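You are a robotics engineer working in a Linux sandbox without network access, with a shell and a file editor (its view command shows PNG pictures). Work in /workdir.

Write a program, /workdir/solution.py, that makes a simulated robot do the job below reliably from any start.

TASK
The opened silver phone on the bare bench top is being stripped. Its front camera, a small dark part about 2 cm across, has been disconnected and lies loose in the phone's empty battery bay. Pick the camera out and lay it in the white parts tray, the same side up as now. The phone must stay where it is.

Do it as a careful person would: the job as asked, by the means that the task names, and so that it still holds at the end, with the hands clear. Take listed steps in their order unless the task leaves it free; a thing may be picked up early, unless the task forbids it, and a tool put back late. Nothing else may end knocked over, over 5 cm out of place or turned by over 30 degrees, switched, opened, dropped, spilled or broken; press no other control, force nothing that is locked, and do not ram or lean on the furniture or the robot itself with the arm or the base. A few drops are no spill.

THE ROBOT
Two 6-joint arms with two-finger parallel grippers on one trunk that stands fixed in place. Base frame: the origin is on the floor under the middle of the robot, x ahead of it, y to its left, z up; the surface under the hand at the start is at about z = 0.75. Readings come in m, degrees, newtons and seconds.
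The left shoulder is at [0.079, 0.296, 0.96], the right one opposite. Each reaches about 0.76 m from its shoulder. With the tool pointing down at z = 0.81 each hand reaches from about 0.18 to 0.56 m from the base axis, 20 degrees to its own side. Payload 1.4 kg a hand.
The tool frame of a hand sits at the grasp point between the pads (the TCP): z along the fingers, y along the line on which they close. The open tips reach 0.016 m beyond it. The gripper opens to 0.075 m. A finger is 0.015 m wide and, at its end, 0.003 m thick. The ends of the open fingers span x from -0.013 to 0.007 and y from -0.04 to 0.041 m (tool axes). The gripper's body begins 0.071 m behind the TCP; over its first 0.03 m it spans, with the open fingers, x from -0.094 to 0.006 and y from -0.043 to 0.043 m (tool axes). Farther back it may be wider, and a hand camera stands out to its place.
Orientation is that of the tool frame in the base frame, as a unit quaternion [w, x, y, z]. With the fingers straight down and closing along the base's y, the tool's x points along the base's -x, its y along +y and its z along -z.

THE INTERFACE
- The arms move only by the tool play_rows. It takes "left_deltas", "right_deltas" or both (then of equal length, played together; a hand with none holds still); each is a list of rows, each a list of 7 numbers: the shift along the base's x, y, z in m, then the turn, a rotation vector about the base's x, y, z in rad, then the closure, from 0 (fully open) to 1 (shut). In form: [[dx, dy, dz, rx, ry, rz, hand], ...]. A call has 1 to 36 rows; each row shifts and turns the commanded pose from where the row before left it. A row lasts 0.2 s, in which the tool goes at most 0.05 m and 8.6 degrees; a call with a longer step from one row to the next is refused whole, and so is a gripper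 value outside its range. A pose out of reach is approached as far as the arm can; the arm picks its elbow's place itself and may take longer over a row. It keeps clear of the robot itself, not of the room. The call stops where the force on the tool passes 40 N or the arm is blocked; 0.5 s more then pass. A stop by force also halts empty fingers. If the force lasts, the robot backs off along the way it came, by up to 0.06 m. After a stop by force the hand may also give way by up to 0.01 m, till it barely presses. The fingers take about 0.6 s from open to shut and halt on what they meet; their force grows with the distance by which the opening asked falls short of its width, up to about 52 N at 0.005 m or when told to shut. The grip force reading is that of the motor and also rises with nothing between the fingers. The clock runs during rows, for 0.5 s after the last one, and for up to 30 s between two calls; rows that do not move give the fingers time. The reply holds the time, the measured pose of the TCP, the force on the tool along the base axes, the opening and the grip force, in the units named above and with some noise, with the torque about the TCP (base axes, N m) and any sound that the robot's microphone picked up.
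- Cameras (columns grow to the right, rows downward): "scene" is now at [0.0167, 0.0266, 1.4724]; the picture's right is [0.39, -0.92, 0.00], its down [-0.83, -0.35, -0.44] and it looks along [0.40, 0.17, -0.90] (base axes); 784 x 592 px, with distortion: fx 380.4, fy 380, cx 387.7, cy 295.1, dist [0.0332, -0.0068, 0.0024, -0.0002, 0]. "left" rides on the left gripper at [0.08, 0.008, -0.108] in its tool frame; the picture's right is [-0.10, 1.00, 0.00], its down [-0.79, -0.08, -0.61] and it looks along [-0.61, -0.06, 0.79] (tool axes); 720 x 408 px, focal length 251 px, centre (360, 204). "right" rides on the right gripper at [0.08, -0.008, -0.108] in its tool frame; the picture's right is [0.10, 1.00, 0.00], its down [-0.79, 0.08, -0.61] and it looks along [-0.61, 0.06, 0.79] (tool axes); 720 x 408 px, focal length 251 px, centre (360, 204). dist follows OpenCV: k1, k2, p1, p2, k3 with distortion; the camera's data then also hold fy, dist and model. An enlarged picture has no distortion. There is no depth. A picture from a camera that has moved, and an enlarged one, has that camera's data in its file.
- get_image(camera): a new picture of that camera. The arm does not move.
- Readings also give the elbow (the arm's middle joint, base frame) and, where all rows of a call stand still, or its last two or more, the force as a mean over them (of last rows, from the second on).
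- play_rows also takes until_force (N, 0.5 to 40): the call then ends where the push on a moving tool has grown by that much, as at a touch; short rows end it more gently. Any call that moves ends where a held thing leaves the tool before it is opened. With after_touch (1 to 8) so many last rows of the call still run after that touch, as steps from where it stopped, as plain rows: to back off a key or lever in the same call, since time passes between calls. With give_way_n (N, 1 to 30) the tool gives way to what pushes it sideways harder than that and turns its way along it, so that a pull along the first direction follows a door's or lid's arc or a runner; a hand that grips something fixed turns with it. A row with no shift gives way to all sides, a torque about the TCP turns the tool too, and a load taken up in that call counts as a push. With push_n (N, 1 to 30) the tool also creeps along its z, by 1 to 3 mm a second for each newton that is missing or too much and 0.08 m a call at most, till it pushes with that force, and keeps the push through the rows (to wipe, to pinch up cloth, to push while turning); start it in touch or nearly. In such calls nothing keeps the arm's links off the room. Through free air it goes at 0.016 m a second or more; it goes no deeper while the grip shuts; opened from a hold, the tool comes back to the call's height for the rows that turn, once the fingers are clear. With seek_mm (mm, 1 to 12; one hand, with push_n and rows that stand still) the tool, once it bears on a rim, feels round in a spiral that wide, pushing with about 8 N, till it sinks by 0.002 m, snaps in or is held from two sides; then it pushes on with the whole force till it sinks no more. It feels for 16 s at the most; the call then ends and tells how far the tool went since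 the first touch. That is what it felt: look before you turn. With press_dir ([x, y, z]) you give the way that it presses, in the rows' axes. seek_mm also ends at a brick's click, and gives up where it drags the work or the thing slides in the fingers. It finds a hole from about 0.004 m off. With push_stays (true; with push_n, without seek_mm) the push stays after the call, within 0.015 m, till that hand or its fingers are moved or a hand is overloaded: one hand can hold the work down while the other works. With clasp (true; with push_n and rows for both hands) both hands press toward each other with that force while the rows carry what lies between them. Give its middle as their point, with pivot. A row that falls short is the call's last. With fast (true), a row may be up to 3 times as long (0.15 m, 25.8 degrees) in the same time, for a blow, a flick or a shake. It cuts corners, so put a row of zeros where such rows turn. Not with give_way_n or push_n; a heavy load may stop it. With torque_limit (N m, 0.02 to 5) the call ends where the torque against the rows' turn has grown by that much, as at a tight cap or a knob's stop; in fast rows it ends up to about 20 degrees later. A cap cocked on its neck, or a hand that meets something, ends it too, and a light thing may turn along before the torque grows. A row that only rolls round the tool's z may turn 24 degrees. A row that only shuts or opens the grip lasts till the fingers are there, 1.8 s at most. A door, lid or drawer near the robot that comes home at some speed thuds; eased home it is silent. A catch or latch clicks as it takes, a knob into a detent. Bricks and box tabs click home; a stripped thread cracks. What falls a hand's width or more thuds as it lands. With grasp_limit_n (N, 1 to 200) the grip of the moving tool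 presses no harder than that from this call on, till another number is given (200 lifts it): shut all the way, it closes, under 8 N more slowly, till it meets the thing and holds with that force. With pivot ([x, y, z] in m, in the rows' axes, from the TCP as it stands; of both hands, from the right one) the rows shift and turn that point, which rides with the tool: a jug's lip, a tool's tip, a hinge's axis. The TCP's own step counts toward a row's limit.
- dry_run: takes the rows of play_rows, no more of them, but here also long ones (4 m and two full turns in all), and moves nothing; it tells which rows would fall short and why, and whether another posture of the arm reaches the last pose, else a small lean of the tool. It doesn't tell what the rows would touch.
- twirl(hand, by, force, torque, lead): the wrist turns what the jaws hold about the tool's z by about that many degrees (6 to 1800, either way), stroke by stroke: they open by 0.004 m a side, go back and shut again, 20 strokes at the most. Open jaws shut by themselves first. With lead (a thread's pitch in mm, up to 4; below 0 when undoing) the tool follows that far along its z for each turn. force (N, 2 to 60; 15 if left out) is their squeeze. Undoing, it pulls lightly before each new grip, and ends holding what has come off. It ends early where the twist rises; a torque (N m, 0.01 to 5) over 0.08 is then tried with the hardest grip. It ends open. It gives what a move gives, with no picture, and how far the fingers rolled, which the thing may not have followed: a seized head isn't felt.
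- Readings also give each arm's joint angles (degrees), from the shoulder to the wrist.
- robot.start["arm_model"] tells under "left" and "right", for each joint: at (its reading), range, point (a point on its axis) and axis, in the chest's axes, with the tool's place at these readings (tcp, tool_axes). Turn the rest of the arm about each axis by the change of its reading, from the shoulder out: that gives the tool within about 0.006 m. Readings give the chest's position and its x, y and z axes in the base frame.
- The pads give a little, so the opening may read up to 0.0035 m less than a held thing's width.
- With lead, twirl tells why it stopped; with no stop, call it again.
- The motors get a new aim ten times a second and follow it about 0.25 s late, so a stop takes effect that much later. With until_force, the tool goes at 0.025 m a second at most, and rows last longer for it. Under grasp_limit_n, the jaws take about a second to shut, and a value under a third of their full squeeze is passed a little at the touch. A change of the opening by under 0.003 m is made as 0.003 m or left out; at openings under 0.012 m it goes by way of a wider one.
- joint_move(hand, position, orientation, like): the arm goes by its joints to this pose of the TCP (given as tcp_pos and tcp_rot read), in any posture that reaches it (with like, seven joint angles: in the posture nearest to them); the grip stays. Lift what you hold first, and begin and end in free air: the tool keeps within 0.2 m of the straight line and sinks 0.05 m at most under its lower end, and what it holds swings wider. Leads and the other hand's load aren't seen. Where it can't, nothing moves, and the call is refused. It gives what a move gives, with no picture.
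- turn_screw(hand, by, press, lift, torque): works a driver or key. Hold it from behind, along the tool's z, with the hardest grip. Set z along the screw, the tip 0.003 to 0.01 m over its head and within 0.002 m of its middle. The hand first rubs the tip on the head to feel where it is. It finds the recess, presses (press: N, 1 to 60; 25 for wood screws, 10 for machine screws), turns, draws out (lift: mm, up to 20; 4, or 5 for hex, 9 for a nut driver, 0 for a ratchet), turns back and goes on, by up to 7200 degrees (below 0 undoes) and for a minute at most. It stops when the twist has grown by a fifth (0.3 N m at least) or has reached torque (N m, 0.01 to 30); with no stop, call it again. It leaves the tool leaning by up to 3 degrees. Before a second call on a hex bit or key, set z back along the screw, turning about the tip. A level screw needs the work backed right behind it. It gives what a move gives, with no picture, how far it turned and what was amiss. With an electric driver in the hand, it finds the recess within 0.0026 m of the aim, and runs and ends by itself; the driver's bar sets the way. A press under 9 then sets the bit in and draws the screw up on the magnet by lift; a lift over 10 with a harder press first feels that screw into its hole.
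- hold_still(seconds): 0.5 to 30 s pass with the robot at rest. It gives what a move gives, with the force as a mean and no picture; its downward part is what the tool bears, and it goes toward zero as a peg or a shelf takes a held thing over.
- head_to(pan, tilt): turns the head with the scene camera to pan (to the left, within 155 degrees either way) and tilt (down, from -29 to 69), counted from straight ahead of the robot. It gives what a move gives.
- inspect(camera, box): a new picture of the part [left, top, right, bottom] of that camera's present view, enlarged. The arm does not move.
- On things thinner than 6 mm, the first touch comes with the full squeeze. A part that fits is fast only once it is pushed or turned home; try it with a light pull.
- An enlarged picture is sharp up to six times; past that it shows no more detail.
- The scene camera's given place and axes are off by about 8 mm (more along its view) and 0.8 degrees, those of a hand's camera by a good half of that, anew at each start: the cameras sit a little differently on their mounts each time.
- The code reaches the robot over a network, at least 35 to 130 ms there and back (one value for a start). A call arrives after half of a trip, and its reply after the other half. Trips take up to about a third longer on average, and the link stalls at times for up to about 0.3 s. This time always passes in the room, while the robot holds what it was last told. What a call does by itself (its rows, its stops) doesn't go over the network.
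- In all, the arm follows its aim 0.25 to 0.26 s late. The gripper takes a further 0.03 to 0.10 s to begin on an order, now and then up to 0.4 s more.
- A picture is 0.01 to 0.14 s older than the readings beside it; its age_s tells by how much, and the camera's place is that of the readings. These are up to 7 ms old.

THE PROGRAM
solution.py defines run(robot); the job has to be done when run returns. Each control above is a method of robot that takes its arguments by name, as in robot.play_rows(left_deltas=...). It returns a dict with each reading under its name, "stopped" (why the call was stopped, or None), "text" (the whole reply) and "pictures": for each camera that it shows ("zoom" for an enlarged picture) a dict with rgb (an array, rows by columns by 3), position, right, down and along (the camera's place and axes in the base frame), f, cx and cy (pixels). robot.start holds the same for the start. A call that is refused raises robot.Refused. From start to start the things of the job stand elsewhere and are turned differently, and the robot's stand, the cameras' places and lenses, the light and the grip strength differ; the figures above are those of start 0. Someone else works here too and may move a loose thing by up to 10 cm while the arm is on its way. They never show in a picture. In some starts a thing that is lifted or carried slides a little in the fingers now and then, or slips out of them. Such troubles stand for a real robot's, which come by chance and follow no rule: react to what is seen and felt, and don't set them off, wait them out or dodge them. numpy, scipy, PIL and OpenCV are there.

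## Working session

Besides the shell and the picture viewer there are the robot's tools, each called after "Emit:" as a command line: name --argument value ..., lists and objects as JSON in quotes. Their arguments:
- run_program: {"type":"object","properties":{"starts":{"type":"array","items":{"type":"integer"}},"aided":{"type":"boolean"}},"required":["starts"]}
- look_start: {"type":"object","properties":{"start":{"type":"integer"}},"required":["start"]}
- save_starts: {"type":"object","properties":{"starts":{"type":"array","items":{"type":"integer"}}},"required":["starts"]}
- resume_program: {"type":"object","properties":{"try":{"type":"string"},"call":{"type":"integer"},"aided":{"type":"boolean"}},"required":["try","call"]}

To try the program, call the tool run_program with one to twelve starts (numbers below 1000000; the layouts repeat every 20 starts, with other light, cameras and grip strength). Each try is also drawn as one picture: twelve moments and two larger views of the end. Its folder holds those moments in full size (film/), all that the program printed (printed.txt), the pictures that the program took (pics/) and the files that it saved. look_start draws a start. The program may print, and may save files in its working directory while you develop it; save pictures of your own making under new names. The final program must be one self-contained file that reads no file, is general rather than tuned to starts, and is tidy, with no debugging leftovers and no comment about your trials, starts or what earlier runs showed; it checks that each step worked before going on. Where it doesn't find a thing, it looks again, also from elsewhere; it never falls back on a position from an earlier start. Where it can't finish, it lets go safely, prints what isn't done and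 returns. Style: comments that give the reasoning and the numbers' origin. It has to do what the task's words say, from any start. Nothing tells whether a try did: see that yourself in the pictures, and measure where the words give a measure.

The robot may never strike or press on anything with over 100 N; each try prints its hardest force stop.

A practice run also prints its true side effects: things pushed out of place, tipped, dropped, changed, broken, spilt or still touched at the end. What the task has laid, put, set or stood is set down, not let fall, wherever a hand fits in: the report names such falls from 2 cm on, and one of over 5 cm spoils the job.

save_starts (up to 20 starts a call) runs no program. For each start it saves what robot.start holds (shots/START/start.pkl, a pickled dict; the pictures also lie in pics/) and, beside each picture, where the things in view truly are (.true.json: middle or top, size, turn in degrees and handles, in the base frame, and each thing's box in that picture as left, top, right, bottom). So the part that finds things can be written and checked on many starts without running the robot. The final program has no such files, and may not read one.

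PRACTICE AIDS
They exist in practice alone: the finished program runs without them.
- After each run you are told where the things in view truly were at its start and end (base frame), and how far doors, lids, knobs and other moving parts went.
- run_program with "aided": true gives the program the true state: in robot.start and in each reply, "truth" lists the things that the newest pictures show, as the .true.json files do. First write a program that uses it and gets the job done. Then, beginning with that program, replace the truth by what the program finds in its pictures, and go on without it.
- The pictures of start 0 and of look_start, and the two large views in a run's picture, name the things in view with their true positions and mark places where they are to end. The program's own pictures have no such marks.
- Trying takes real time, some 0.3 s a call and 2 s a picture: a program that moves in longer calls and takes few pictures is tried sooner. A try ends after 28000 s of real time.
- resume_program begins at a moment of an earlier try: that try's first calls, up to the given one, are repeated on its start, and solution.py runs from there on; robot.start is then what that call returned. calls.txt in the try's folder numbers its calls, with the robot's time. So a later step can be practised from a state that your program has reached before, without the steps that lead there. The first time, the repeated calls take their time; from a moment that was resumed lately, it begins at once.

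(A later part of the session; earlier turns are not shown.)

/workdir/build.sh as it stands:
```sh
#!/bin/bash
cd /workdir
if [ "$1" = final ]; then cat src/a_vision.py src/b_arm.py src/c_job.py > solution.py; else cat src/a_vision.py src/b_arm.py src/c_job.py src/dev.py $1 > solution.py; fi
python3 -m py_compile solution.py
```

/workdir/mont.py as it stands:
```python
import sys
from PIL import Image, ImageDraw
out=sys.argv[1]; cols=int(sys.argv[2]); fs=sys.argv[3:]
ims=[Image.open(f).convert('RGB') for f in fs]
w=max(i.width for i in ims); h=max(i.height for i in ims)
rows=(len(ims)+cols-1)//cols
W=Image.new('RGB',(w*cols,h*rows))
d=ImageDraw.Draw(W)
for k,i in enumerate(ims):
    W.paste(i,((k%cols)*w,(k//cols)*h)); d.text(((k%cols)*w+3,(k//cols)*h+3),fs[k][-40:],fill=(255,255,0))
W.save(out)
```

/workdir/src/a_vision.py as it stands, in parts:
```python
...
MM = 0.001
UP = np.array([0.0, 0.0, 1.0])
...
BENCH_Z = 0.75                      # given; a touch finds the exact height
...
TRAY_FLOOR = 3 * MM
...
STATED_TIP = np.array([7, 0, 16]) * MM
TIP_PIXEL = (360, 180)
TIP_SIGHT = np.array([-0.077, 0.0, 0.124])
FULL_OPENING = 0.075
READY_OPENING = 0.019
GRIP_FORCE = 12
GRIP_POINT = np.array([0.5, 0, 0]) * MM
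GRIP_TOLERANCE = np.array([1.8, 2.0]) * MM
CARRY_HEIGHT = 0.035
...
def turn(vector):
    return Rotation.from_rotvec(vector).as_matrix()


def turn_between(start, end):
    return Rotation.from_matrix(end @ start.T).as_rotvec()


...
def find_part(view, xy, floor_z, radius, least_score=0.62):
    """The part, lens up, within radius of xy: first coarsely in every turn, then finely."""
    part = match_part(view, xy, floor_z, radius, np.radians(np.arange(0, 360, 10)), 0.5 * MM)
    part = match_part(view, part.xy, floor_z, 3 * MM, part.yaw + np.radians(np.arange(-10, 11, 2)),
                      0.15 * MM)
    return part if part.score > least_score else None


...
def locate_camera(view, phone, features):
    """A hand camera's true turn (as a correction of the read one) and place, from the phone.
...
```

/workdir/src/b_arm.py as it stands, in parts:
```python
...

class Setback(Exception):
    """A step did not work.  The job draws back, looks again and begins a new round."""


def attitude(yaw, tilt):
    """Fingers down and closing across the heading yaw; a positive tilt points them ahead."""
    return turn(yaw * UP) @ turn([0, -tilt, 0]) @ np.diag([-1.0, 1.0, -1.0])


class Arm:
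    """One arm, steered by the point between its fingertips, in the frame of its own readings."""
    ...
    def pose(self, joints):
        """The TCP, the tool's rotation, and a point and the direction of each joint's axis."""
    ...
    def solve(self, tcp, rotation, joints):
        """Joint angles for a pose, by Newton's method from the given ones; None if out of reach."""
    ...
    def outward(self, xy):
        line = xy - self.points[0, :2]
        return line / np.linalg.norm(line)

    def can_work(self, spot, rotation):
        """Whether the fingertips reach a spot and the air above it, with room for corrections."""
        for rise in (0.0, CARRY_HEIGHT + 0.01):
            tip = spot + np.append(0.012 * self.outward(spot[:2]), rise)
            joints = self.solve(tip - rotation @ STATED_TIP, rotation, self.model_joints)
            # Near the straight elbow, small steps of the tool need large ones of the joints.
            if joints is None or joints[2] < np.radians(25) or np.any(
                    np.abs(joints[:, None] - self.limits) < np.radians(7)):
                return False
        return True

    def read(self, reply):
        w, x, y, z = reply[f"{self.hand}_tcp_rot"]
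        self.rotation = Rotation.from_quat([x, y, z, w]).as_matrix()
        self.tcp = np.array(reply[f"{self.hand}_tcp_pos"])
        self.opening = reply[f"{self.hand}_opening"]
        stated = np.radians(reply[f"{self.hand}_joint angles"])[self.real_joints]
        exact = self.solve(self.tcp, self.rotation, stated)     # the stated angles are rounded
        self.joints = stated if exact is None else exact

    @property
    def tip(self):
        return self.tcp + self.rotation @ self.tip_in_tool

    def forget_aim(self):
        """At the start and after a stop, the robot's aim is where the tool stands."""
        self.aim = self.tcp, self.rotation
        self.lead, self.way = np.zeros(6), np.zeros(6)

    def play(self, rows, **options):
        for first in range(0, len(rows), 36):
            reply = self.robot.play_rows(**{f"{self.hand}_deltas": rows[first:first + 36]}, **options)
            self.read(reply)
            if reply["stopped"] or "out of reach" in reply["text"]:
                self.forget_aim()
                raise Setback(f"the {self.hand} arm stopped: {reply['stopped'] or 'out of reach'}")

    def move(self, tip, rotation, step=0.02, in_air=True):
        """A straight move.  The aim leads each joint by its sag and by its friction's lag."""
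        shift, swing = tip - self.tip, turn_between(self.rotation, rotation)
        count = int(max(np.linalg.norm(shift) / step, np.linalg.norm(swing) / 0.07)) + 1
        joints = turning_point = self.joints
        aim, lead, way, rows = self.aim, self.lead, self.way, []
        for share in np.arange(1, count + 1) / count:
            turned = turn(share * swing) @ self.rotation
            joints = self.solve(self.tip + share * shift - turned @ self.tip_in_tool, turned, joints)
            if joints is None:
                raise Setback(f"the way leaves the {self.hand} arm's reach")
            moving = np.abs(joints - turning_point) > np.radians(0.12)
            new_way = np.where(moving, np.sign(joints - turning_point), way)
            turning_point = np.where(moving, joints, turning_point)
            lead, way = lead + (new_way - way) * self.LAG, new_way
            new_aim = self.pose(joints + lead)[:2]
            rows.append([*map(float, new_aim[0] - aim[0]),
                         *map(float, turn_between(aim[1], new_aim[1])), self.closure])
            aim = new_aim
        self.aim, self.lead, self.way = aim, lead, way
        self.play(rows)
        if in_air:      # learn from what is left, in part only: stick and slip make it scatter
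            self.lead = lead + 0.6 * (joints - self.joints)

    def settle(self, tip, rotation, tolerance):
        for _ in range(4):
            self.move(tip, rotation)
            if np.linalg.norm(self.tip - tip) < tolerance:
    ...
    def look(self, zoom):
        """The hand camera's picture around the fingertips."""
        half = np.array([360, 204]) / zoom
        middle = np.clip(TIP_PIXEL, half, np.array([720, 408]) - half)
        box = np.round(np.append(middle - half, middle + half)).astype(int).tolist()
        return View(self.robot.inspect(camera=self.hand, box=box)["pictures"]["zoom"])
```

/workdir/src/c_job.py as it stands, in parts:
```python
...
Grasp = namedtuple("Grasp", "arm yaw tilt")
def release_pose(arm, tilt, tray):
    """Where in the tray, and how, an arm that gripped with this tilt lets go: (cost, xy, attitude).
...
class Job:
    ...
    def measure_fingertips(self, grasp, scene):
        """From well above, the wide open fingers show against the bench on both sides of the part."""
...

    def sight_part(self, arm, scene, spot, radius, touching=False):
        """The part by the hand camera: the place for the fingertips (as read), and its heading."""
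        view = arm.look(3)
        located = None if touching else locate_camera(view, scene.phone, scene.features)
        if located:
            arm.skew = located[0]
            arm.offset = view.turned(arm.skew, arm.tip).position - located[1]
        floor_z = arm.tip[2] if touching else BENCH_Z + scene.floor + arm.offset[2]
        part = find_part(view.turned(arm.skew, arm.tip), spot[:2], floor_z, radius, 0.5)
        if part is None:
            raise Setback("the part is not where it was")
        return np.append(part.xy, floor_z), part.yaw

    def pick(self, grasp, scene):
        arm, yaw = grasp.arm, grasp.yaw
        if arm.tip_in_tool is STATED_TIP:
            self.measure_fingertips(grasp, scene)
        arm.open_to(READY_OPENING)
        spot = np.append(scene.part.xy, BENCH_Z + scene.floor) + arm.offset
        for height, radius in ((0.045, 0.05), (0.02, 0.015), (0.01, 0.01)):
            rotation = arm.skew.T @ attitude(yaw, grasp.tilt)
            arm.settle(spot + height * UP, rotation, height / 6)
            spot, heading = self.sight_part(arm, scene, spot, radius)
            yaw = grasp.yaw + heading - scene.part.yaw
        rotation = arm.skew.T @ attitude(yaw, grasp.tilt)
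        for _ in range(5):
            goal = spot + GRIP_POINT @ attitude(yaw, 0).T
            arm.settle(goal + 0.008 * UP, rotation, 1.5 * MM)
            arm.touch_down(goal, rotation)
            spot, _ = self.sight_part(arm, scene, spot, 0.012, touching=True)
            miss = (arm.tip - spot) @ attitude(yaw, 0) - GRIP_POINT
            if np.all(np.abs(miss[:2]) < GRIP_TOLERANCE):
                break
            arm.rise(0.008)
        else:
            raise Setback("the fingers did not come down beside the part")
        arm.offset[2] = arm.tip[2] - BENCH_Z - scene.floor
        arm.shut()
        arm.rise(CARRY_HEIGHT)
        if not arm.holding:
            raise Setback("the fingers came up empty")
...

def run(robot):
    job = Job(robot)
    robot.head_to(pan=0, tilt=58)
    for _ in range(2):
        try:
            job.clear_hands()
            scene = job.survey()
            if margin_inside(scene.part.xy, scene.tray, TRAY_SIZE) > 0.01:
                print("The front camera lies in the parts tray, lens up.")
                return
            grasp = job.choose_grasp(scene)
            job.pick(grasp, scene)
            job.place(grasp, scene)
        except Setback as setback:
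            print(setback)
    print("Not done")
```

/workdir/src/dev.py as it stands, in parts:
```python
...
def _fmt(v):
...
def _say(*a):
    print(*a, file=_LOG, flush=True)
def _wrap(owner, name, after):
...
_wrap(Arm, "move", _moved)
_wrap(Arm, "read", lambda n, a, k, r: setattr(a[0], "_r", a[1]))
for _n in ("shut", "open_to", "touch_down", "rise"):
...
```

```bash
cd /workdir; for s in 20 22 23 26 28 34 37 39; do echo "--- $s"; grep -E "choose_grasp|find_fingertips|sight_part|^shut|!!|touch_down" runs/008_start$s/dev.txt | sed -e 's/sight_part tip-spot//' -e 's/offset//' | cut -c1-75; done
```

```text
--- 20
== choose_grasp Grasp(left 0 6)
   find_fingertips [6.4, 3.7, 20.4]
 [2.9, -6.0, 49.1] yaw -2  [-3.5, 7.0, -4.4]
 [0.1, -0.1, 18.4] yaw 0  [-3.9, 7.4, -4.6]
 [1.8, 0.2, 9.5] yaw 0  [-4.5, 7.5, -3.8]
touch_down tip [477.9, 156.1, 748.1] open 18.5 grip 0.0
 [0.3, 1.0, 0.0] yaw 0  [-4.5, 7.5, -3.8]
shut tip [478.2, 156.2, 748.4] open 9.1 grip 27.4
touch_down tip [421.6, -31.4, 751.9] open 9.6 grip 11.5
--- 22
== choose_grasp Grasp(left 0 6)
   find_fingertips [4.2, 1.5, 14.1]
 [-9.5, 11.9, 43.7] yaw 0  [7.4, -9.6, 0.8]
 [1.9, 2.8, 21.3] yaw 0  [6.3, -11.1, 1.9]
 [0.3, 1.1, 10.7] yaw 0  [6.2, -12.0, 2.0]
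touch_down tip [483.0, 101.1, 753.3] open 19.4 grip 0.0
 [3.0, -2.4, 0.0] yaw 0  [6.2, -12.0, 2.0]
touch_down tip [480.4, 102.4, 753.4] open 19.4 grip 0.0
 [-0.0, -1.8, 0.0] yaw 0  [6.2, -12.0, 2.0]
shut tip [481.0, 102.2, 753.9] open 9.5 grip 21.7
touch_down tip [456.2, -93.0, 758.1] open 9.5 grip 20.4
--- 23
== choose_grasp Grasp(left 0 12)
   find_fingertips [8.2, -5.2, 16.6]
!! sight_part Setback('the part is not where it was')
!! pick Setback('the part is not where it was')
== choose_grasp Grasp(left 0 12)
!! move Setback("the way leaves the left arm's reach")
!! pick Setback("the way leaves the left arm's reach")
--- 26
== choose_grasp Grasp(right 0 24)
   find_fingertips [3.7, 1.8, 18.1]
 [-6.3, 3.5, 46.8] yaw 0  [4.4, -2.9, 0.4]
 [-1.3, 1.0, 22.1] yaw 0  [3.7, -3.1, -0.2]
 [3.0, -0.9, 10.5] yaw 0  [1.9, -1.0, -0.3]
touch_down tip [487.6, 56.0, 753.1] open 19.1 grip 0.1
 [3.7, 3.4, 0.0] yaw -2  [1.9, -1.0, -0.3]
touch_down tip [485.9, 53.0, 753.2] open 19.1 grip 0.1
 [3.3, 0.7, 0.0] yaw -2  [1.9, -1.0, -0.3]
touch_down tip [484.1, 55.2, 754.2] open 19.1 grip 0.0
 [2.3, 0.2, 0.0] yaw -2  [1.9, -1.0, -0.3]
touch_down tip [484.3, 56.5, 753.1] open 19.1 grip 0.0
 [0.6, 3.3, 0.0] yaw -2  [1.9, -1.0, -0.3]
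touch_down tip [486.3, 54.5, 753.4] open 19.1 grip 0.3
 [2.4, 0.9, 0.0] yaw -2  [1.9, -1.0, -0.3]
!! pick Setback('the fingers did not come down beside the part')
== choose_grasp Grasp(right 0 24)
 [2.1, 0.2, 45.6] yaw -2  [2.6, -0.9, 0.1]
 [-0.2, 0.9, 17.1] yaw 0  [2.0, -1.3, 0.2]
 [-1.1, 0.1, 9.9] yaw -2  [2.3, -1.0, 1.2]
touch_down tip [488.1, 56.3, 753.2] open 19.1 grip 0.1
 [4.1, 1.5, 0.0] yaw -2  [2.3, -1.0, 1.2]
touch_down tip [483.0, 55.7, 753.7] open 19.1 grip 0.0
 [0.7, 0.3, 0.0] yaw -2  [2.3, -1.0, 1.2]
shut tip [483.3, 58.4, 756.1] open 0.0 grip 16.8
!! pick Setback('the fingers came up empty')
--- 28
== choose_grasp Grasp(left 0 6)
   find_fingertips [5.8, 4.0, 13.1]
 [-3.5, -9.2, 40.6] yaw 0  [2.8, 10.1, 2.6]
 [-1.4, -0.2, 15.5] yaw 0  [2.7, 10.8, 4.4]
 [0.9, 0.2, 10.4] yaw 0  [2.0, 11.1, 4.1]
touch_down tip [430.1, 150.0, 755.3] open 19.4 grip 0.1
 [1.5, 0.1, 0.0] yaw 0  [2.0, 11.1, 4.1]
touch_down tip [429.4, 148.2, 755.5] open 19.4 grip 0.2
 [2.7, -0.1, 0.0] yaw -4  [2.0, 11.1, 4.1]
touch_down tip [428.2, 147.6, 756.4] open 19.4 grip 0.0
 [1.7, -1.9, 0.0] yaw -2  [2.0, 11.1, 4.1]
touch_down tip [428.8, 148.6, 755.4] open 19.4 grip 0.0
 [1.7, -1.5, 0.0] yaw -2  [2.0, 11.1, 4.1]
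touch_down tip [430.8, 147.9, 757.6] open 19.4 grip 0.0
 [4.7, -1.0, 0.0] yaw -4  [2.0, 11.1, 4.1]
!! pick Setback('the fingers did not come down beside the part')
== choose_grasp Grasp(left -4 6)
 [3.7, 4.5, 45.6] yaw -2  [2.1, 9.1, 4.3]
 [-1.6, 0.4, 19.6] yaw -4  [1.4, 9.4, 3.5]
 [-0.5, -0.1, 9.7] yaw -4  [1.2, 8.8, 3.6]
touch_down tip [427.9, 147.9, 755.9] open 19.4 grip 0.0
 [1.0, -0.8, 0.0] yaw -4  [1.2, 8.8, 3.6]
shut tip [428.4, 146.8, 756.3] open 9.2 grip 23.1
touch_down tip [373.1, -116.2, 766.7] open 9.2 grip 23.1
--- 34
== choose_grasp Grasp(left 0 6)
   find_fingertips [7.6, 0.4, 13.1]
 [4.7, -14.1, 38.9] yaw 0  [-3.4, 15.7, 5.4]
 [-0.2, 0.6, 16.1] yaw 0  [-3.7, 15.5, 6.4]
 [-0.7, -0.3, 10.0] yaw 0  [-3.7, 16.3, 6.2]
touch_down tip [480.5, 98.1, 756.1] open 18.8 grip 0.0
 [2.5, -0.4, 0.0] yaw 0  [-3.7, 16.3, 6.2]
touch_down tip [477.1, 98.2, 756.4] open 18.8 grip 0.1
 [0.0, 2.4, 0.0] yaw 0  [-3.7, 16.3, 6.2]
touch_down tip [478.2, 93.7, 755.6] open 18.8 grip 0.1
 [1.1, -2.1, 0.0] yaw 0  [-3.7, 16.3, 6.2]
touch_down tip [478.7, 94.9, 755.8] open 18.8 grip 0.0
 [1.1, -2.4, 0.0] yaw -2  [-3.7, 16.3, 6.2]
touch_down tip [477.8, 96.2, 756.2] open 18.8 grip 0.1
 [0.9, -1.6, 0.0] yaw -2  [-3.7, 16.3, 6.2]
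shut tip [477.6, 96.6, 756.5] open 9.2 grip 28.3
touch_down tip [359.5, -149.3, 766.4] open 9.2 grip 28.5
--- 37
== choose_grasp Grasp(right 2 9)
   find_fingertips [7.1, -6.5, 22.7]
 [-11.2, 10.5, 53.3] yaw 2  [10.7, -10.5, -7.8]
 [1.5, -0.4, 20.6] yaw 0  [9.4, -10.3, -7.4]
 [0.3, 0.8, 11.6] yaw 0  [8.6, -9.8, -8.8]
touch_down tip [434.0, 45.1, 746.9] open 19.2 grip 0.0
 [6.6, 3.0, 0.0] yaw -2  [8.6, -9.8, -8.8]
touch_down tip [427.5, 43.9, 746.8] open 19.2 grip 0.0
 [-0.6, 1.5, 0.0] yaw 0  [8.6, -9.8, -8.8]
shut tip [427.8, 45.3, 746.2] open 9.1 grip 24.2
touch_down tip [388.5, -228.2, 747.0] open 9.1 grip 24.4
--- 39
== choose_grasp Grasp(left 0 6)
   find_fingertips [5.2, 3.3, 10.7]
 [-22.6, 11.6, 36.9] yaw 0  [21.6, -10.4, 8.6]
 [0.7, 0.7, 20.1] yaw 0  [22.3, -10.6, 8.6]
 [1.1, 0.4, 9.7] yaw 0  [21.6, -10.6, 8.6]
touch_down tip [424.3, 149.3, 758.8] open 19.6 grip 0.1
 [-2.8, 0.6, 0.0] yaw 0  [21.6, -10.6, 8.6]
touch_down tip [427.9, 148.9, 758.7] open 19.6 grip 0.0
 [0.7, -0.5, 0.0] yaw 0  [21.6, -10.6, 8.6]
shut tip [429.2, 147.5, 759.3] open 9.4 grip 17.3
touch_down tip [442.4, -131.5, 768.5] open 9.4 grip 17.7
```

```bash
cd /workdir; sed -n 9,30p runs/008_start23/dev.txt | cut -c1-140; echo; sed -n 22,62p runs/008_start26/dev.txt | cut -c1-130; echo; tail -22 runs/008_start26/dev.txt | cut -c1-130
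```

```text
== choose_grasp Grasp(left 0 12)
open_to tip [197.6, 340.6, 929.9] open 74.9 grip 0.1
   move l [387.3, 87.9, 900.0] err [-2.8, -0.8, -4.1] R[0.3, 0.6, -0.2] open 74.9 F [-6.5, 5.1, -2.6] t 11.1
  #8 inspect left camera [526.0, 99.0, 753.0] -90  phone [530.0, 90.0, 753.0] -90 s tray [459.0, -85.0, 757.0] 34
   find_fingertips [8.2, -5.2, 16.6]
== measure_fingertips None
open_to tip [385.0, 81.7, 895.0] open 19.0 grip 0.0
   move l [531.4, 97.9, 796.0] err [4.9, 0.8, 6.1] R[-0.3, -0.6, -0.0] open 19.0 F [5.5, -2.2, 1.0] t 15.0
   move l [531.4, 97.9, 796.0] err [1.3, 0.8, 0.8] R[-0.0, -0.3, 0.1] open 19.0 F [8.6, -4.1, 1.4] t 15.8
  #12 inspect left camera [526.0, 99.0, 753.0] -90  phone [530.0, 90.0, 753.0] -90 s tray [459.0, -85.0, 757.0] 34
   locate_camera (R[-3.9, -4.5, 5.0], [431.0, 104.7, 896.7])
   match_part Found([527.9, 102.2] 352 0.42)
!! sight_part Setback('the part is not where it was')
!! pick Setback('the part is not where it was')
   move l [200.0, 340.0, 930.0] err [1.8, -0.4, -1.5] R[-0.2, -0.2, 0.2] open 19.0 F [3.9, 0.3, 2.3] t 19.8
== clear_hands None
  #14 get_image scene camera [526.0, 99.0, 753.0] -90  phone [530.0, 90.0, 753.0] -90 s tray [459.0, -85.0, 757.0] 34
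   find_phone Found([534.0, 86.0] 0 0.77)
   find_tray Found([466.0, -88.0] -57 0.92)
  #15 inspect scene camera [526.0, 99.0, 753.0] -90  phone [530.0, 90.0, 753.0] -90 s tray [459.0, -85.0, 757.0] 34
   match_part Found([531.4, 97.9] 0 0.81)
== choose_grasp Grasp(left 0 12)

  #13 inspect right camera [476.0, 49.0, 753.0] -90  phone [480.0, 40.0, 753.0] -90 s tray [447.0, -210.0, 757.0] -165
   locate_camera (R[2.6, -0.8, 0.0], [361.1, 46.4, 858.2])
   match_part Found([486.0, 52.4] 0 0.77)
sight_part tip-spot [-1.3, 1.0, 22.1] yaw 0 offset [3.7, -3.1, -0.2]
   move r [486.0, 52.4, 760.8] err [1.8, -0.0, 1.4] R[0.5, 0.2, -0.1] open 19.1 F [0.4, 0.9, 1.9] t 20.3
   move r [486.0, 52.4, 760.8] err [1.0, 1.2, 0.4] R[-0.1, -0.3, 0.1] open 19.1 F [-4.9, -4.7, 1.2] t 21.1
  #16 inspect right camera [476.0, 49.0, 753.0] -90  phone [480.0, 40.0, 753.0] -90 s tray [447.0, -210.0, 757.0] -165
   locate_camera (R[2.6, -0.4, -0.2], [364.3, 45.6, 845.0])
   match_part Found([484.0, 54.4] 0 0.74)
sight_part tip-spot [3.0, -0.9, 10.5] yaw 0 offset [1.9, -1.0, -0.3]
   move r [483.6, 54.4, 758.7] err [-0.7, -1.5, -4.8] R[-0.3, 0.6, 0.1] open 19.1 F [-0.2, 1.1, -1.0] t 22.6
   move r [483.6, 54.4, 758.7] err [-0.3, -1.3, -4.8] R[-0.3, 0.4, 0.1] open 19.1 F [-1.3, -1.8, -0.3] t 23.5
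   move r [483.6, 54.4, 758.7] err [-0.0, 0.1, -0.6] R[-0.0, -0.3, -0.2] open 19.1 F [9.4, 9.6, -1.8] t 24.4
   move r [483.6, 54.4, 747.7] err [0.3, 1.5, 5.3] R[0.3, -0.5, 0.1] open 19.1 F [-6.7, -6.2, 2.3] t 25.6
   move r [483.6, 54.4, 744.7] err [2.9, 1.4, 8.1] R[0.5, -0.6, 0.1] open 19.1 F [1.2, 2.3, -0.3] t 26.8
   move r [486.4, 55.8, 752.8] err [1.1, 0.2, 0.3] R[0.4, -0.1, -0.0] open 19.1 F [6.5, 6.8, 1.2] t 27.7
touch_down tip [487.6, 56.0, 753.1] open 19.1 grip 0.1
  #23 inspect right camera [476.0, 50.0, 753.0] -90  phone [480.0, 40.0, 753.0] -90 s tray [447.0, -210.0, 757.0] -165
   match_part Found([483.9, 52.6] -2 0.78)
sight_part tip-spot [3.7, 3.4, 0.0] yaw -2 offset [1.9, -1.0, -0.3]
   move r [487.6, 56.0, 761.1] err [-0.6, -2.2, 0.1] R[-0.0, 0.1, 0.1] open 19.1 F [-7.3, -6.5, -1.4] t 29.3
rise tip [486.9, 53.8, 761.2] open 19.1 grip 0.1
   move r [483.4, 52.6, 761.1] err [3.1, 1.7, 5.4] R[0.1, -0.8, -0.0] open 19.1 F [-6.4, -7.2, 1.1] t 30.1
   move r [483.4, 52.6, 761.1] err [-1.3, 0.9, -2.2] R[0.4, 0.1, 0.2] open 19.1 F [6.0, 5.4, 0.1] t 30.9
   move r [483.4, 52.6, 761.1] err [-1.7, -0.8, 0.3] R[-0.2, 0.3, 0.0] open 19.1 F [-6.6, -6.1, 0.1] t 31.7
   move r [483.4, 52.6, 761.1] err [1.2, 1.6, 2.7] R[0.3, -0.3, -0.1] open 19.1 F [-5.7, -5.8, 0.2] t 32.5
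   move r [483.4, 52.6, 750.1] err [0.8, 2.4, 3.4] R[0.1, -0.4, 0.2] open 19.1 F [5.9, 5.9, 2.4] t 34.0
   move r [483.4, 52.6, 747.1] err [1.9, 1.1, 5.8] R[0.2, -0.3, 0.1] open 19.1 F [-2.8, -2.5, 3.0] t 35.0
   move r [485.3, 53.7, 752.9] err [0.5, -0.7, 0.3] R[-0.2, 0.2, -0.1] open 19.1 F [-6.2, -4.7, 1.7] t 35.8
touch_down tip [485.9, 53.0, 753.2] open 19.1 grip 0.1
  #32 inspect right camera [476.0, 50.0, 753.0] -90  phone [480.0, 40.0, 753.0] -90 s tray [447.0, -210.0, 757.0] -165
   match_part Found([482.6, 52.3] -2 0.78)
sight_part tip-spot [3.3, 0.7, 0.0] yaw -2 offset [1.9, -1.0, -0.3]
   move r [485.9, 53.0, 761.2] err [-1.5, -2.6, -4.9] R[-0.5, 0.4, 0.0] open 19.1 F [-0.8, -0.1, -1.7] t 37.3
rise tip [484.3, 50.4, 756.2] open 19.1 grip 0.2
   move r [482.1, 52.3, 761.2] err [0.4, 0.0, -0.5] R[0.1, 0.1, 0.1] open 19.1 F [11.4, 10.0, -2.9] t 38.2
   move r [482.1, 52.3, 750.2] err [1.3, 1.7, 2.9] R[-0.0, -0.1, -0.1] open 19.1 F [-6.2, -5.9, 1.8] t 39.4
   move r [482.1, 52.3, 747.2] err [2.0, 2.7, 6.8] R[0.3, -0.4, 0.0] open 19.1 F [9.0, 9.3, -0.5] t 40.4
   move r [484.1, 55.0, 754.0] err [0.0, 0.2, 0.2] R[0.0, 0.0, 0.0] open 19.1 F [4.3, 4.4, -1.0] t 41.2
touch_down tip [484.1, 55.2, 754.2] open 19.1 grip 0.0
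  #38 inspect right camera [477.0, 50.0, 753.0] -90  phone [480.0, 40.0, 753.0] -90 s tray [447.0, -210.0, 757.0] -165

touch_down tip [488.1, 56.3, 753.2] open 19.1 grip 0.1
  #70 inspect right camera [478.0, 51.0, 753.0] -90  phone [480.0, 40.0, 753.0] -90 s tray [447.0, -210.0, 757.0] -165
   match_part Found([484.0, 54.8] -2 0.78)
sight_part tip-spot [4.1, 1.5, 0.0] yaw -2 offset [2.3, -1.0, 1.2]
   move r [488.1, 56.3, 761.2] err [-1.1, -1.1, -6.6] R[-0.3, 0.4, -0.1] open 19.1 F [-4.4, -4.0, -1.2] t 81.9
rise tip [487.0, 55.2, 754.5] open 19.1 grip 0.0
   move r [483.5, 54.8, 761.2] err [2.1, -0.6, 1.3] R[0.3, -0.5, -0.1] open 19.1 F [6.8, 6.0, -1.0] t 82.7
   move r [483.5, 54.8, 761.2] err [2.4, 0.5, 3.8] R[0.3, -0.4, 0.0] open 19.1 F [1.7, 1.1, 0.7] t 83.5
   move r [483.5, 54.8, 761.2] err [-1.9, -3.1, -2.7] R[-0.8, 0.7, 0.1] open 19.1 F [-9.0, -9.6, 0.8] t 84.3
   move r [483.5, 54.8, 761.2] err [1.6, 0.9, 0.2] R[0.3, -0.4, -0.4] open 19.1 F [10.7, 10.0, -1.7] t 85.3
   move r [483.5, 54.8, 750.2] err [-0.3, 1.0, 3.2] R[0.1, 0.1, 0.1] open 19.1 F [-4.4, -5.4, 2.7] t 86.6
   move r [483.5, 54.8, 747.2] err [-0.2, 0.8, 6.1] R[0.1, 0.1, 0.1] open 19.1 F [-2.6, -3.1, 2.6] t 87.6
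   move r [483.3, 55.6, 753.2] err [-0.3, 0.2, 0.5] R[-0.1, 0.0, -0.0] open 19.1 F [-2.5, -2.7, 0.3] t 88.4
touch_down tip [483.0, 55.7, 753.7] open 19.1 grip 0.0
  #79 inspect right camera [477.0, 51.0, 753.0] -90  phone [480.0, 40.0, 753.0] -90 s tray [447.0, -210.0, 757.0] -165
   match_part Found([482.4, 55.5] -2 0.77)
sight_part tip-spot [0.7, 0.3, 0.0] yaw -2 offset [2.3, -1.0, 1.2]
shut tip [483.3, 58.4, 756.1] open 0.0 grip 16.8
   move r [483.3, 58.4, 791.1] err [-2.2, -0.5, -1.7] R[-0.2, 0.6, 0.3] open 0.0 F [-1.5, -1.9, -1.9] t 92.3
rise tip [481.1, 57.8, 789.3] open 0.0 grip 17.6
!! pick Setback('the fingers came up empty')
cpu 13
```

```bash
cd /workdir; ls runs/008_start23/pics runs/008_start26/pics runs/008_start28/pics | grep -E "zoom.png|:" | tr '\n' ' '
```

```text
runs/008_start23/pics: 006_zoom.png 010_zoom.png 014_zoom.png 018_zoom.png runs/008_start26/pics: 006_zoom.png 010_zoom.png 013_zoom.png 016_zoom.png 019_zoom.png 027_zoom.png 038_zoom.png 045_zoom.png 053_zoom.png 060_zoom.png 066_zoom.png 070_zoom.png 072_zoom.png 075_zoom.png 082_zoom.png 093_zoom.png runs/008_start28/pics: 006_zoom.png 010_zoom.png 013_zoom.png 016_zoom.png 019_zoom.png 028_zoom.png 035_zoom.png 044_zoom.png 051_zoom.png 058_zoom.png 064_zoom.png 068_zoom.png 070_zoom.png 072_zoom.png 078_zoom.png 
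```

```bash
cd /workdir; python3 mont.py pics/m.png 2 runs/008_start23/pics/014_zoom.png runs/008_start26/pics/{027,093}_zoom.png runs/008_start28/pics/058_zoom.png
```

```text
(no output)
```

View /workdir/pics/m.png

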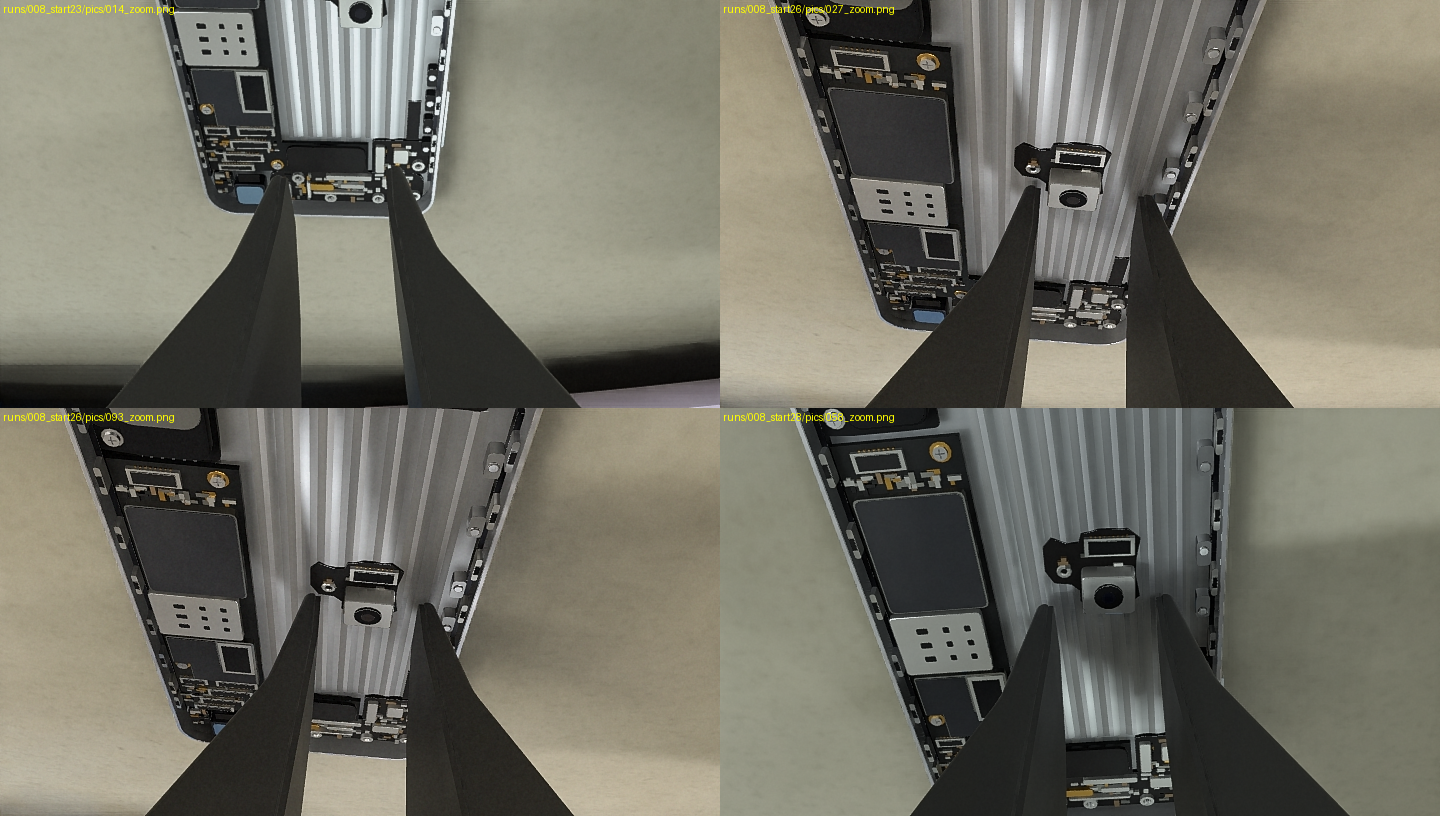

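```bash
cd /workdir; python3 - <<'EOF'
s=open('/workdir/src/b_arm.py').read()
a=s.index('    def forget_aim(self):'); b=s.index('    @property\n    def holding')
s=s[:a]+'''    def forget_aim(self):
        """At the start and after a stop, the robot's aim is where the joints stand."""
        self.aim, self.way = self.joints, np.zeros(6)

    def play(self, aims, **options):
        """One row for each set of joint angles."""
        poses = [self.pose(aim)[:2] for aim in [self.aim, *aims]]
        rows = [[*(tcp - last_tcp).tolist(), *turn_between(last_rotation, rotation).tolist(), self.closure]
                for (last_tcp, last_rotation), (tcp, rotation) in zip(poses, poses[1:])]
        self.aim = aims[-1]
        for first in range(0, len(rows), 36):
            reply = self.robot.play_rows(**{f"{self.hand}_deltas": rows[first:first + 36]}, **options)
            self.read(reply)
            if reply["stopped"] or "out of reach" in reply["text"]:
                self.forget_aim()
                raise Setback(f"the {self.hand} arm stopped: {reply['stopped'] or 'out of reach'}")

    def follow(self, path):
        """Each joint's aim keeps its lead, and jumps over friction's slack where the joint turns back."""
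        lead, turning_point, aims = self.aim - self.joints, self.joints, []
        for joints in path:
            moving = np.abs(joints - turning_point) > self.LAG / 5
            way = np.where(moving, np.sign(joints - turning_point), self.way)
            turning_point = np.where(moving, joints, turning_point)
            lead, self.way = lead + (way - self.way) * self.LAG, way
            aims.append(joints + lead)
        self.play(aims)

    def move(self, tip, rotation, step=0.02):
        """A straight move; it ends within about 5 mm."""
        shift, swing = tip - self.tip, turn_between(self.rotation, rotation)
        count = int(max(np.linalg.norm(shift) / step, np.linalg.norm(swing) / 0.07)) + 1
        path = [self.joints]
        for share in np.arange(1, count + 1) / count:
            turned = turn(share * swing) @ self.rotation
            path.append(self.solve(self.tip + share * shift - turned @ self.tip_in_tool, turned, path[-1]))
            if path[-1] is None:
                raise Setback(f"the way leaves the {self.hand} arm's reach")
        self.follow(path[1:])

    def levers(self):
        """How the fingertips move per turn of each joint."""
        _, _, points, axes = self.pose(self.joints)
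        return np.cross(axes, self.tip - points)

    def swing(self, rise):
        """Up or down by the shoulder alone.  Friction holds the other joints, so the arc is exact."""
        change = np.eye(6)[SHOULDER] * rise / self.levers()[SHOULDER, 2]
        count = int(abs(rise) / 0.008) + 1
        self.follow([self.joints + change * share for share in np.arange(1, count + 1) / count])

    def rise(self, height):
        goal = self.tip[2] + height
        for _ in range(3):
            if self.tip[2] < goal - 2 * MM:
                self.swing(goal - self.tip[2])

    def line_up(self, spot):
        """Make the shoulder's arc end on a spot, by the two joints with least slack: base and wrist."""
        for _ in range(6):
            levers = self.levers()[[BASE, WRIST, SHOULDER]]
            turns = np.linalg.solve(levers.T, spot - self.tip)[:2]
            turns[np.abs(turns) * np.linalg.norm(levers[:2], axis=1) < 0.5 * MM] = 0
            if not turns.any():
                return
            self.follow([self.joints + 0.8 * turns @ np.eye(6)[[BASE, WRIST]]])

    def touch_down(self, floor_z):
        """Lower the fingertips onto what lies at about this height.

        The force reading is mostly friction, so a touch is told by the tips staying put while the
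        aim sinks on.  The shoulder gives 0.4 N per mm, which makes this a push of about 2 N.
        """
        step, stalled = 2 * MM, 0.0
        enough = 9 * MM     # till the tips are seen to sink, it may be friction that holds them
        while stalled < enough:
            if self.tip[2] < floor_z - 0.02:
                raise Setback("the fingertips found no surface")
            before = self.tip[2]
            self.swing(-step)
            sunk = before - self.tip[2]
            if sunk > 0.6 * step:
                stalled, enough = 0.0, 3.5 * MM
            else:
                stalled += step - sunk
        # Take most of the push off, so that the fingers do not drag what they stand on.
        self.play([self.aim + np.eye(6)[SHOULDER] * (stalled - MM) / self.levers()[SHOULDER, 2]])

    def open_to(self, opening):
        self.closure = 1 - opening / FULL_OPENING
        self.play([self.aim] * 2)

    def shut(self):
        self.closure = 1.0
        self.play([self.aim] * 2, grasp_limit_n=GRIP_FORCE)

'''+s[b:]
s=s.replace('class Setback','BASE, SHOULDER, ELBOW, WRIST = range(4)\n\n\nclass Setback').replace('joints[2] <','joints[ELBOW] <')
open('/workdir/src/b_arm.py','w').write(s)

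s=open('/workdir/src/c_job.py').read()
a=s.index('    def sight_part'); b=s.index('def run(robot)')
s=s[:a]+'''    def sight_part(self, arm, scene, spot, radius, touching=False):
        """The part by the hand camera: its place (as read) and its heading."""
        view = arm.look(2 if radius > 0.02 else 3)
        located = None if touching else locate_camera(view, scene.phone, scene.features)
        if located:
            arm.skew = located[0]
            arm.offset = view.turned(arm.skew, arm.tip).position - located[1]
        floor_z = arm.tip[2] if touching else BENCH_Z + scene.floor + arm.offset[2]
        part = find_part(view.turned(arm.skew, arm.tip), spot[:2], floor_z, radius, 0.5)
        if part is None:
            raise Setback("the part is not where it was")
        return np.append(part.xy, floor_z), part.yaw

    def pick(self, grasp, scene):
        arm, yaw, tilt = grasp
        if arm.tip_in_tool is STATED_TIP:
            self.measure_fingertips(grasp, scene)
        arm.open_to(READY_OPENING)
        spot = np.append(scene.part.xy, BENCH_Z + scene.floor) + arm.offset
        for height, radius in ((0.045, 0.05), (0.025, 0.015), (0.012, 0.01)):
            while not arm.can_work(spot, arm.skew.T @ attitude(yaw, tilt)):
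                tilt += np.radians(2)
                if tilt > np.radians(35):
                    raise Setback("the part is out of reach")
            arm.move(spot + height * UP + np.append(0.4 * min(height, 0.012) * arm.outward(spot[:2]), 0),
                     arm.skew.T @ attitude(yaw, tilt))
            spot, heading = self.sight_part(arm, scene, spot, radius)
            yaw = grasp.yaw + heading - scene.part.yaw
        for _ in range(5):
            arm.line_up(spot + attitude(yaw, 0) @ GRIP_POINT)
            arm.touch_down(spot[2])
            spot, _ = self.sight_part(arm, scene, spot, 0.012, touching=True)
            miss = (arm.tip - spot) @ attitude(yaw, 0) - GRIP_POINT
            if np.all(np.abs(miss[:2]) < GRIP_TOLERANCE):
                break
            arm.rise(0.008)
        else:
            raise Setback("the fingers did not come down beside the part")
        arm.offset[2] = arm.tip[2] - BENCH_Z - scene.floor
        arm.shut()
        arm.rise(CARRY_HEIGHT)
        if not arm.holding:
            raise Setback("the fingers came up empty")
        return Grasp(arm, yaw, tilt)

    def place(self, grasp, scene):
        arm = grasp.arm
        _, xy, rotation = release_pose(arm, grasp.tilt, scene.tray)
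        spot = np.append(xy, BENCH_Z + TRAY_FLOOR) + arm.offset
        arm.move(spot + CARRY_HEIGHT * UP, rotation)
        arm.move(spot + 0.018 * UP + np.append(0.006 * arm.outward(xy), 0), rotation)
        arm.touch_down(spot[2])
        arm.open_to(READY_OPENING)
        arm.rise(CARRY_HEIGHT)


'''+s[b:]
s=s.replace("job.pick(grasp, scene)\n            job.place(grasp, scene)","job.place(job.pick(grasp, scene), scene)").replace("for _ in range(2):\n        try","for _ in range(3):\n        try")
open('/workdir/src/c_job.py','w').write(s)
s=open('/workdir/src/a_vision.py').read()
s=s.replace("READY_OPENING = 0.019","READY_OPENING = 0.0175").replace("GRIP_POINT = np.array([0.5, 0, 0])","GRIP_POINT = np.array([1.0, 0, 0])").replace("[1.8, 2.0]","[1.5, 1.8]").replace("TIP_PIXEL = (360, 180)","TIP_PIXEL = (360, 155)")
open('/workdir/src/a_vision.py','w').write(s)
s=open('/workdir/src/dev.py').read()
s=s.replace('_wrap(Arm, "read"','''_play = Arm.play
def _play2(self, aims, **k):
    q0, a0, t0 = self.joints, self.aim, self.tip
    _play(self, aims, **k)
    d = lambda v: " ".join("%5.2f" % x if abs(x) > 0.004 else "    ." for x in np.degrees(v))
    _say("      J cmd", d(self.aim - a0), "| got", d(self.joints - q0), "| lead", d(self.aim - self.joints), "| dtip", _fmt(self.tip - t0))
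Arm.play = _play2
_wrap(Arm, "line_up", lambda n, a, k, r: _say(n, "goal", _fmt(a[1])))
_wrap(Arm, "read"''')
open('/workdir/src/dev.py','w').write(s)
EOF
./build.sh
```

```text
(no output)
```

Emit:
run_program --starts '[23,26,28]' --aided true

```text
start 23: the program ran to its end; ended at 101 s after 113 calls; force stops 0; side effects: none; picture: runs/009_start23/film.png
truly, at the start (base frame, m): front camera middle [0.526, 0.099, 0.753], turned -90.0 degrees; white parts tray top [0.459, -0.085, 0.753], turned 34.0 degrees; opened phone middle [0.53, 0.09, 0.753], turned -90.0 degrees; parts tray middle [0.459, -0.085, 0.757], turned 34.0 degrees; speaker module middle [0.48, 0.07, 0.753], turned -90.0 degrees; logic board middle [0.54, 0.082, 0.753], turned -90.0 degrees
truly, at the end (base frame, m): front camera middle [0.457, -0.088, 0.756], turned -129.0 degrees; white parts tray top [0.459, -0.085, 0.753], turned 34.0 degrees; opened phone middle [0.53, 0.09, 0.753], turned -90.0 degrees; parts tray middle [0.459, -0.085, 0.757], turned 34.0 degrees; speaker module middle [0.48, 0.07, 0.753], turned -90.0 degrees; phone screw middle [0.492, 0.062, 0.753], turned -90.0 degrees; fan dial middle [0.616, 0.531, 0.951], turned to 0.0 degrees (shut 0.0, open 120.0)
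truly, parts that move: tweezer arm turns from 0 (shut) to 3 (open) degrees: 3.2 at the start, 3.2 to 3.2 on the way, 3.2 at the end; fan dial turns from 0 (shut) to 120 (open) degrees: 0 at the start, 0 to 0 on the way, 0 at the end
The front camera lies in the parts tray, lens up.

start 26: the program ran to its end; ended at 72 s after 68 calls; force stops 0; side effects: none; picture: runs/009_start26/film.png
truly, at the start (base frame, m): front camera middle [0.476, 0.049, 0.753], turned -90.0 degrees; white parts tray top [0.447, -0.21, 0.753], turned -165.0 degrees; opened phone middle [0.48, 0.04, 0.753], turned -90.0 degrees; speaker module middle [0.43, 0.02, 0.753], turned -90.0 degrees; logic board middle [0.49, 0.032, 0.753], turned -90.0 degrees; parts tray middle [0.447, -0.21, 0.757], turned -165.0 degrees; opened phone middle [0.747, 0.23, 0.8], turned -85.0 degrees; mobile phone middle [0.76, 0.224, 0.786], turned -88.0 degrees; table fan middle [0.601, 0.474, 0.935], turned -90.0 degrees; fan rotor middle [0.597, 0.409, 1.156], turned to -0.2 degrees (shut 0.0, open 360.0); tilting fan head middle [0.597, 0.439, 1.157], turned to -0.0 degrees (shut 0.0, open 30.0)
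truly, at the end (base frame, m): front camera middle [0.446, -0.22, 0.756], turned -76.0 degrees; white parts tray top [0.447, -0.21, 0.753], turned -165.0 degrees; opened phone middle [0.48, 0.04, 0.753], turned -90.0 degrees; parts tray middle [0.447, -0.21, 0.757], turned -165.0 degrees; fan dial middle [0.566, 0.481, 0.951], turned to 0.0 degrees (shut 0.0, open 120.0); table fan middle [0.601, 0.474, 0.935], turned -90.0 degrees; speaker module middle [0.43, 0.02, 0.753], turned -90.0 degrees; fan rotor middle [0.597, 0.409, 1.156], turned to -0.2 degrees (shut 0.0, open 360.0)
truly, parts that move: fan rotor turns from 0 (shut) to 360 (open) degrees: -0.2 at the start, -0.2 to -0.2 on the way, -0.2 at the end; tilting fan head turns from 0 (shut) to 30 (open) degrees: -0 at the start, -0 to -0 on the way, -0 at the end; fan dial turns from 0 (shut) to 120 (open) degrees: 0 at the start, 0 to 0 on the way, 0 at the end; tweezer arm turns from 0 (shut) to 3 (open) degrees: 3.2 at the start, 3.2 to 3.2 on the way, 3.2 at the end; cross screwdriver swivel turns from 0 (shut) to 360 (open) degrees: -1.6 at the start, -1.6 to -1.6 on the way, -1.6 at the end
The front camera lies in the parts tray, lens up.

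start 28: the program ran to its end; ended at 63 s after 56 calls; force stops 0; side effects: none; picture: runs/009_start28/film.png
truly, at the start (base frame, m): front camera middle [0.426, 0.149, 0.753], turned -90.0 degrees; white parts tray top [0.374, -0.109, 0.753], turned -84.0 degrees; opened phone middle [0.43, 0.14, 0.753], turned -90.0 degrees; parts tray middle [0.374, -0.109, 0.757], turned -84.0 degrees; speaker module middle [0.38, 0.12, 0.753], turned -90.0 degrees; logic board middle [0.439, 0.132, 0.753], turned -90.0 degrees; rear camera middle [0.491, 0.12, 0.753], turned -90.0 degrees; speaker module middle [0.649, 0.306, 0.8], turned -85.0 degrees
truly, at the end (base frame, m): front camera middle [0.378, -0.105, 0.756], turned -123.0 degrees; white parts tray top [0.374, -0.109, 0.753], turned -83.0 degrees; opened phone middle [0.43, 0.14, 0.753], turned -90.0 degrees; speaker module middle [0.38, 0.12, 0.753], turned -90.0 degrees; parts tray middle [0.374, -0.109, 0.757], turned -83.0 degrees; logic board middle [0.44, 0.132, 0.753], turned -90.0 degrees; fan dial middle [0.516, 0.581, 0.951], turned to 0.0 degrees (shut 0.0, open 120.0); rear camera middle [0.491, 0.12, 0.753], turned -90.0 degrees; table fan middle [0.551, 0.574, 0.935], turned -90.0 degrees; fan rotor middle [0.547, 0.51, 1.156], turned to -0.2 degrees (shut 0.0, open 360.0)
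truly, parts that move: fan rotor turns from 0 (shut) to 360 (open) degrees: -0.2 at the start, -0.2 to -0.2 on the way, -0.2 at the end; tilting fan head turns from 0 (shut) to 30 (open) degrees: -0 at the start, -0 to -0 on the way, -0 at the end; tweezer arm turns from 0 (shut) to 3 (open) degrees: 3.2 at the start, 3.2 to 3.2 on the way, 3.2 at the end; cross screwdriver swivel turns from 0 (shut) to 360 (open) degrees: -1.6 at the start, -1.6 to -1.6 on the way, -1.6 at the end; fan dial turns from 0 (shut) to 120 (open) degrees: 0 at the start, 0 to 0 on the way, 0 at the end
the left arm stopped: stopped in row 2 (left hand): the held thing left the tool; the commanded pose is now the measured one
the left arm stopped: stopped in row 1 (left hand): the held thing left the tool; the commanded pose is now the measured one
The front camera lies in the parts tray, lens up.
```

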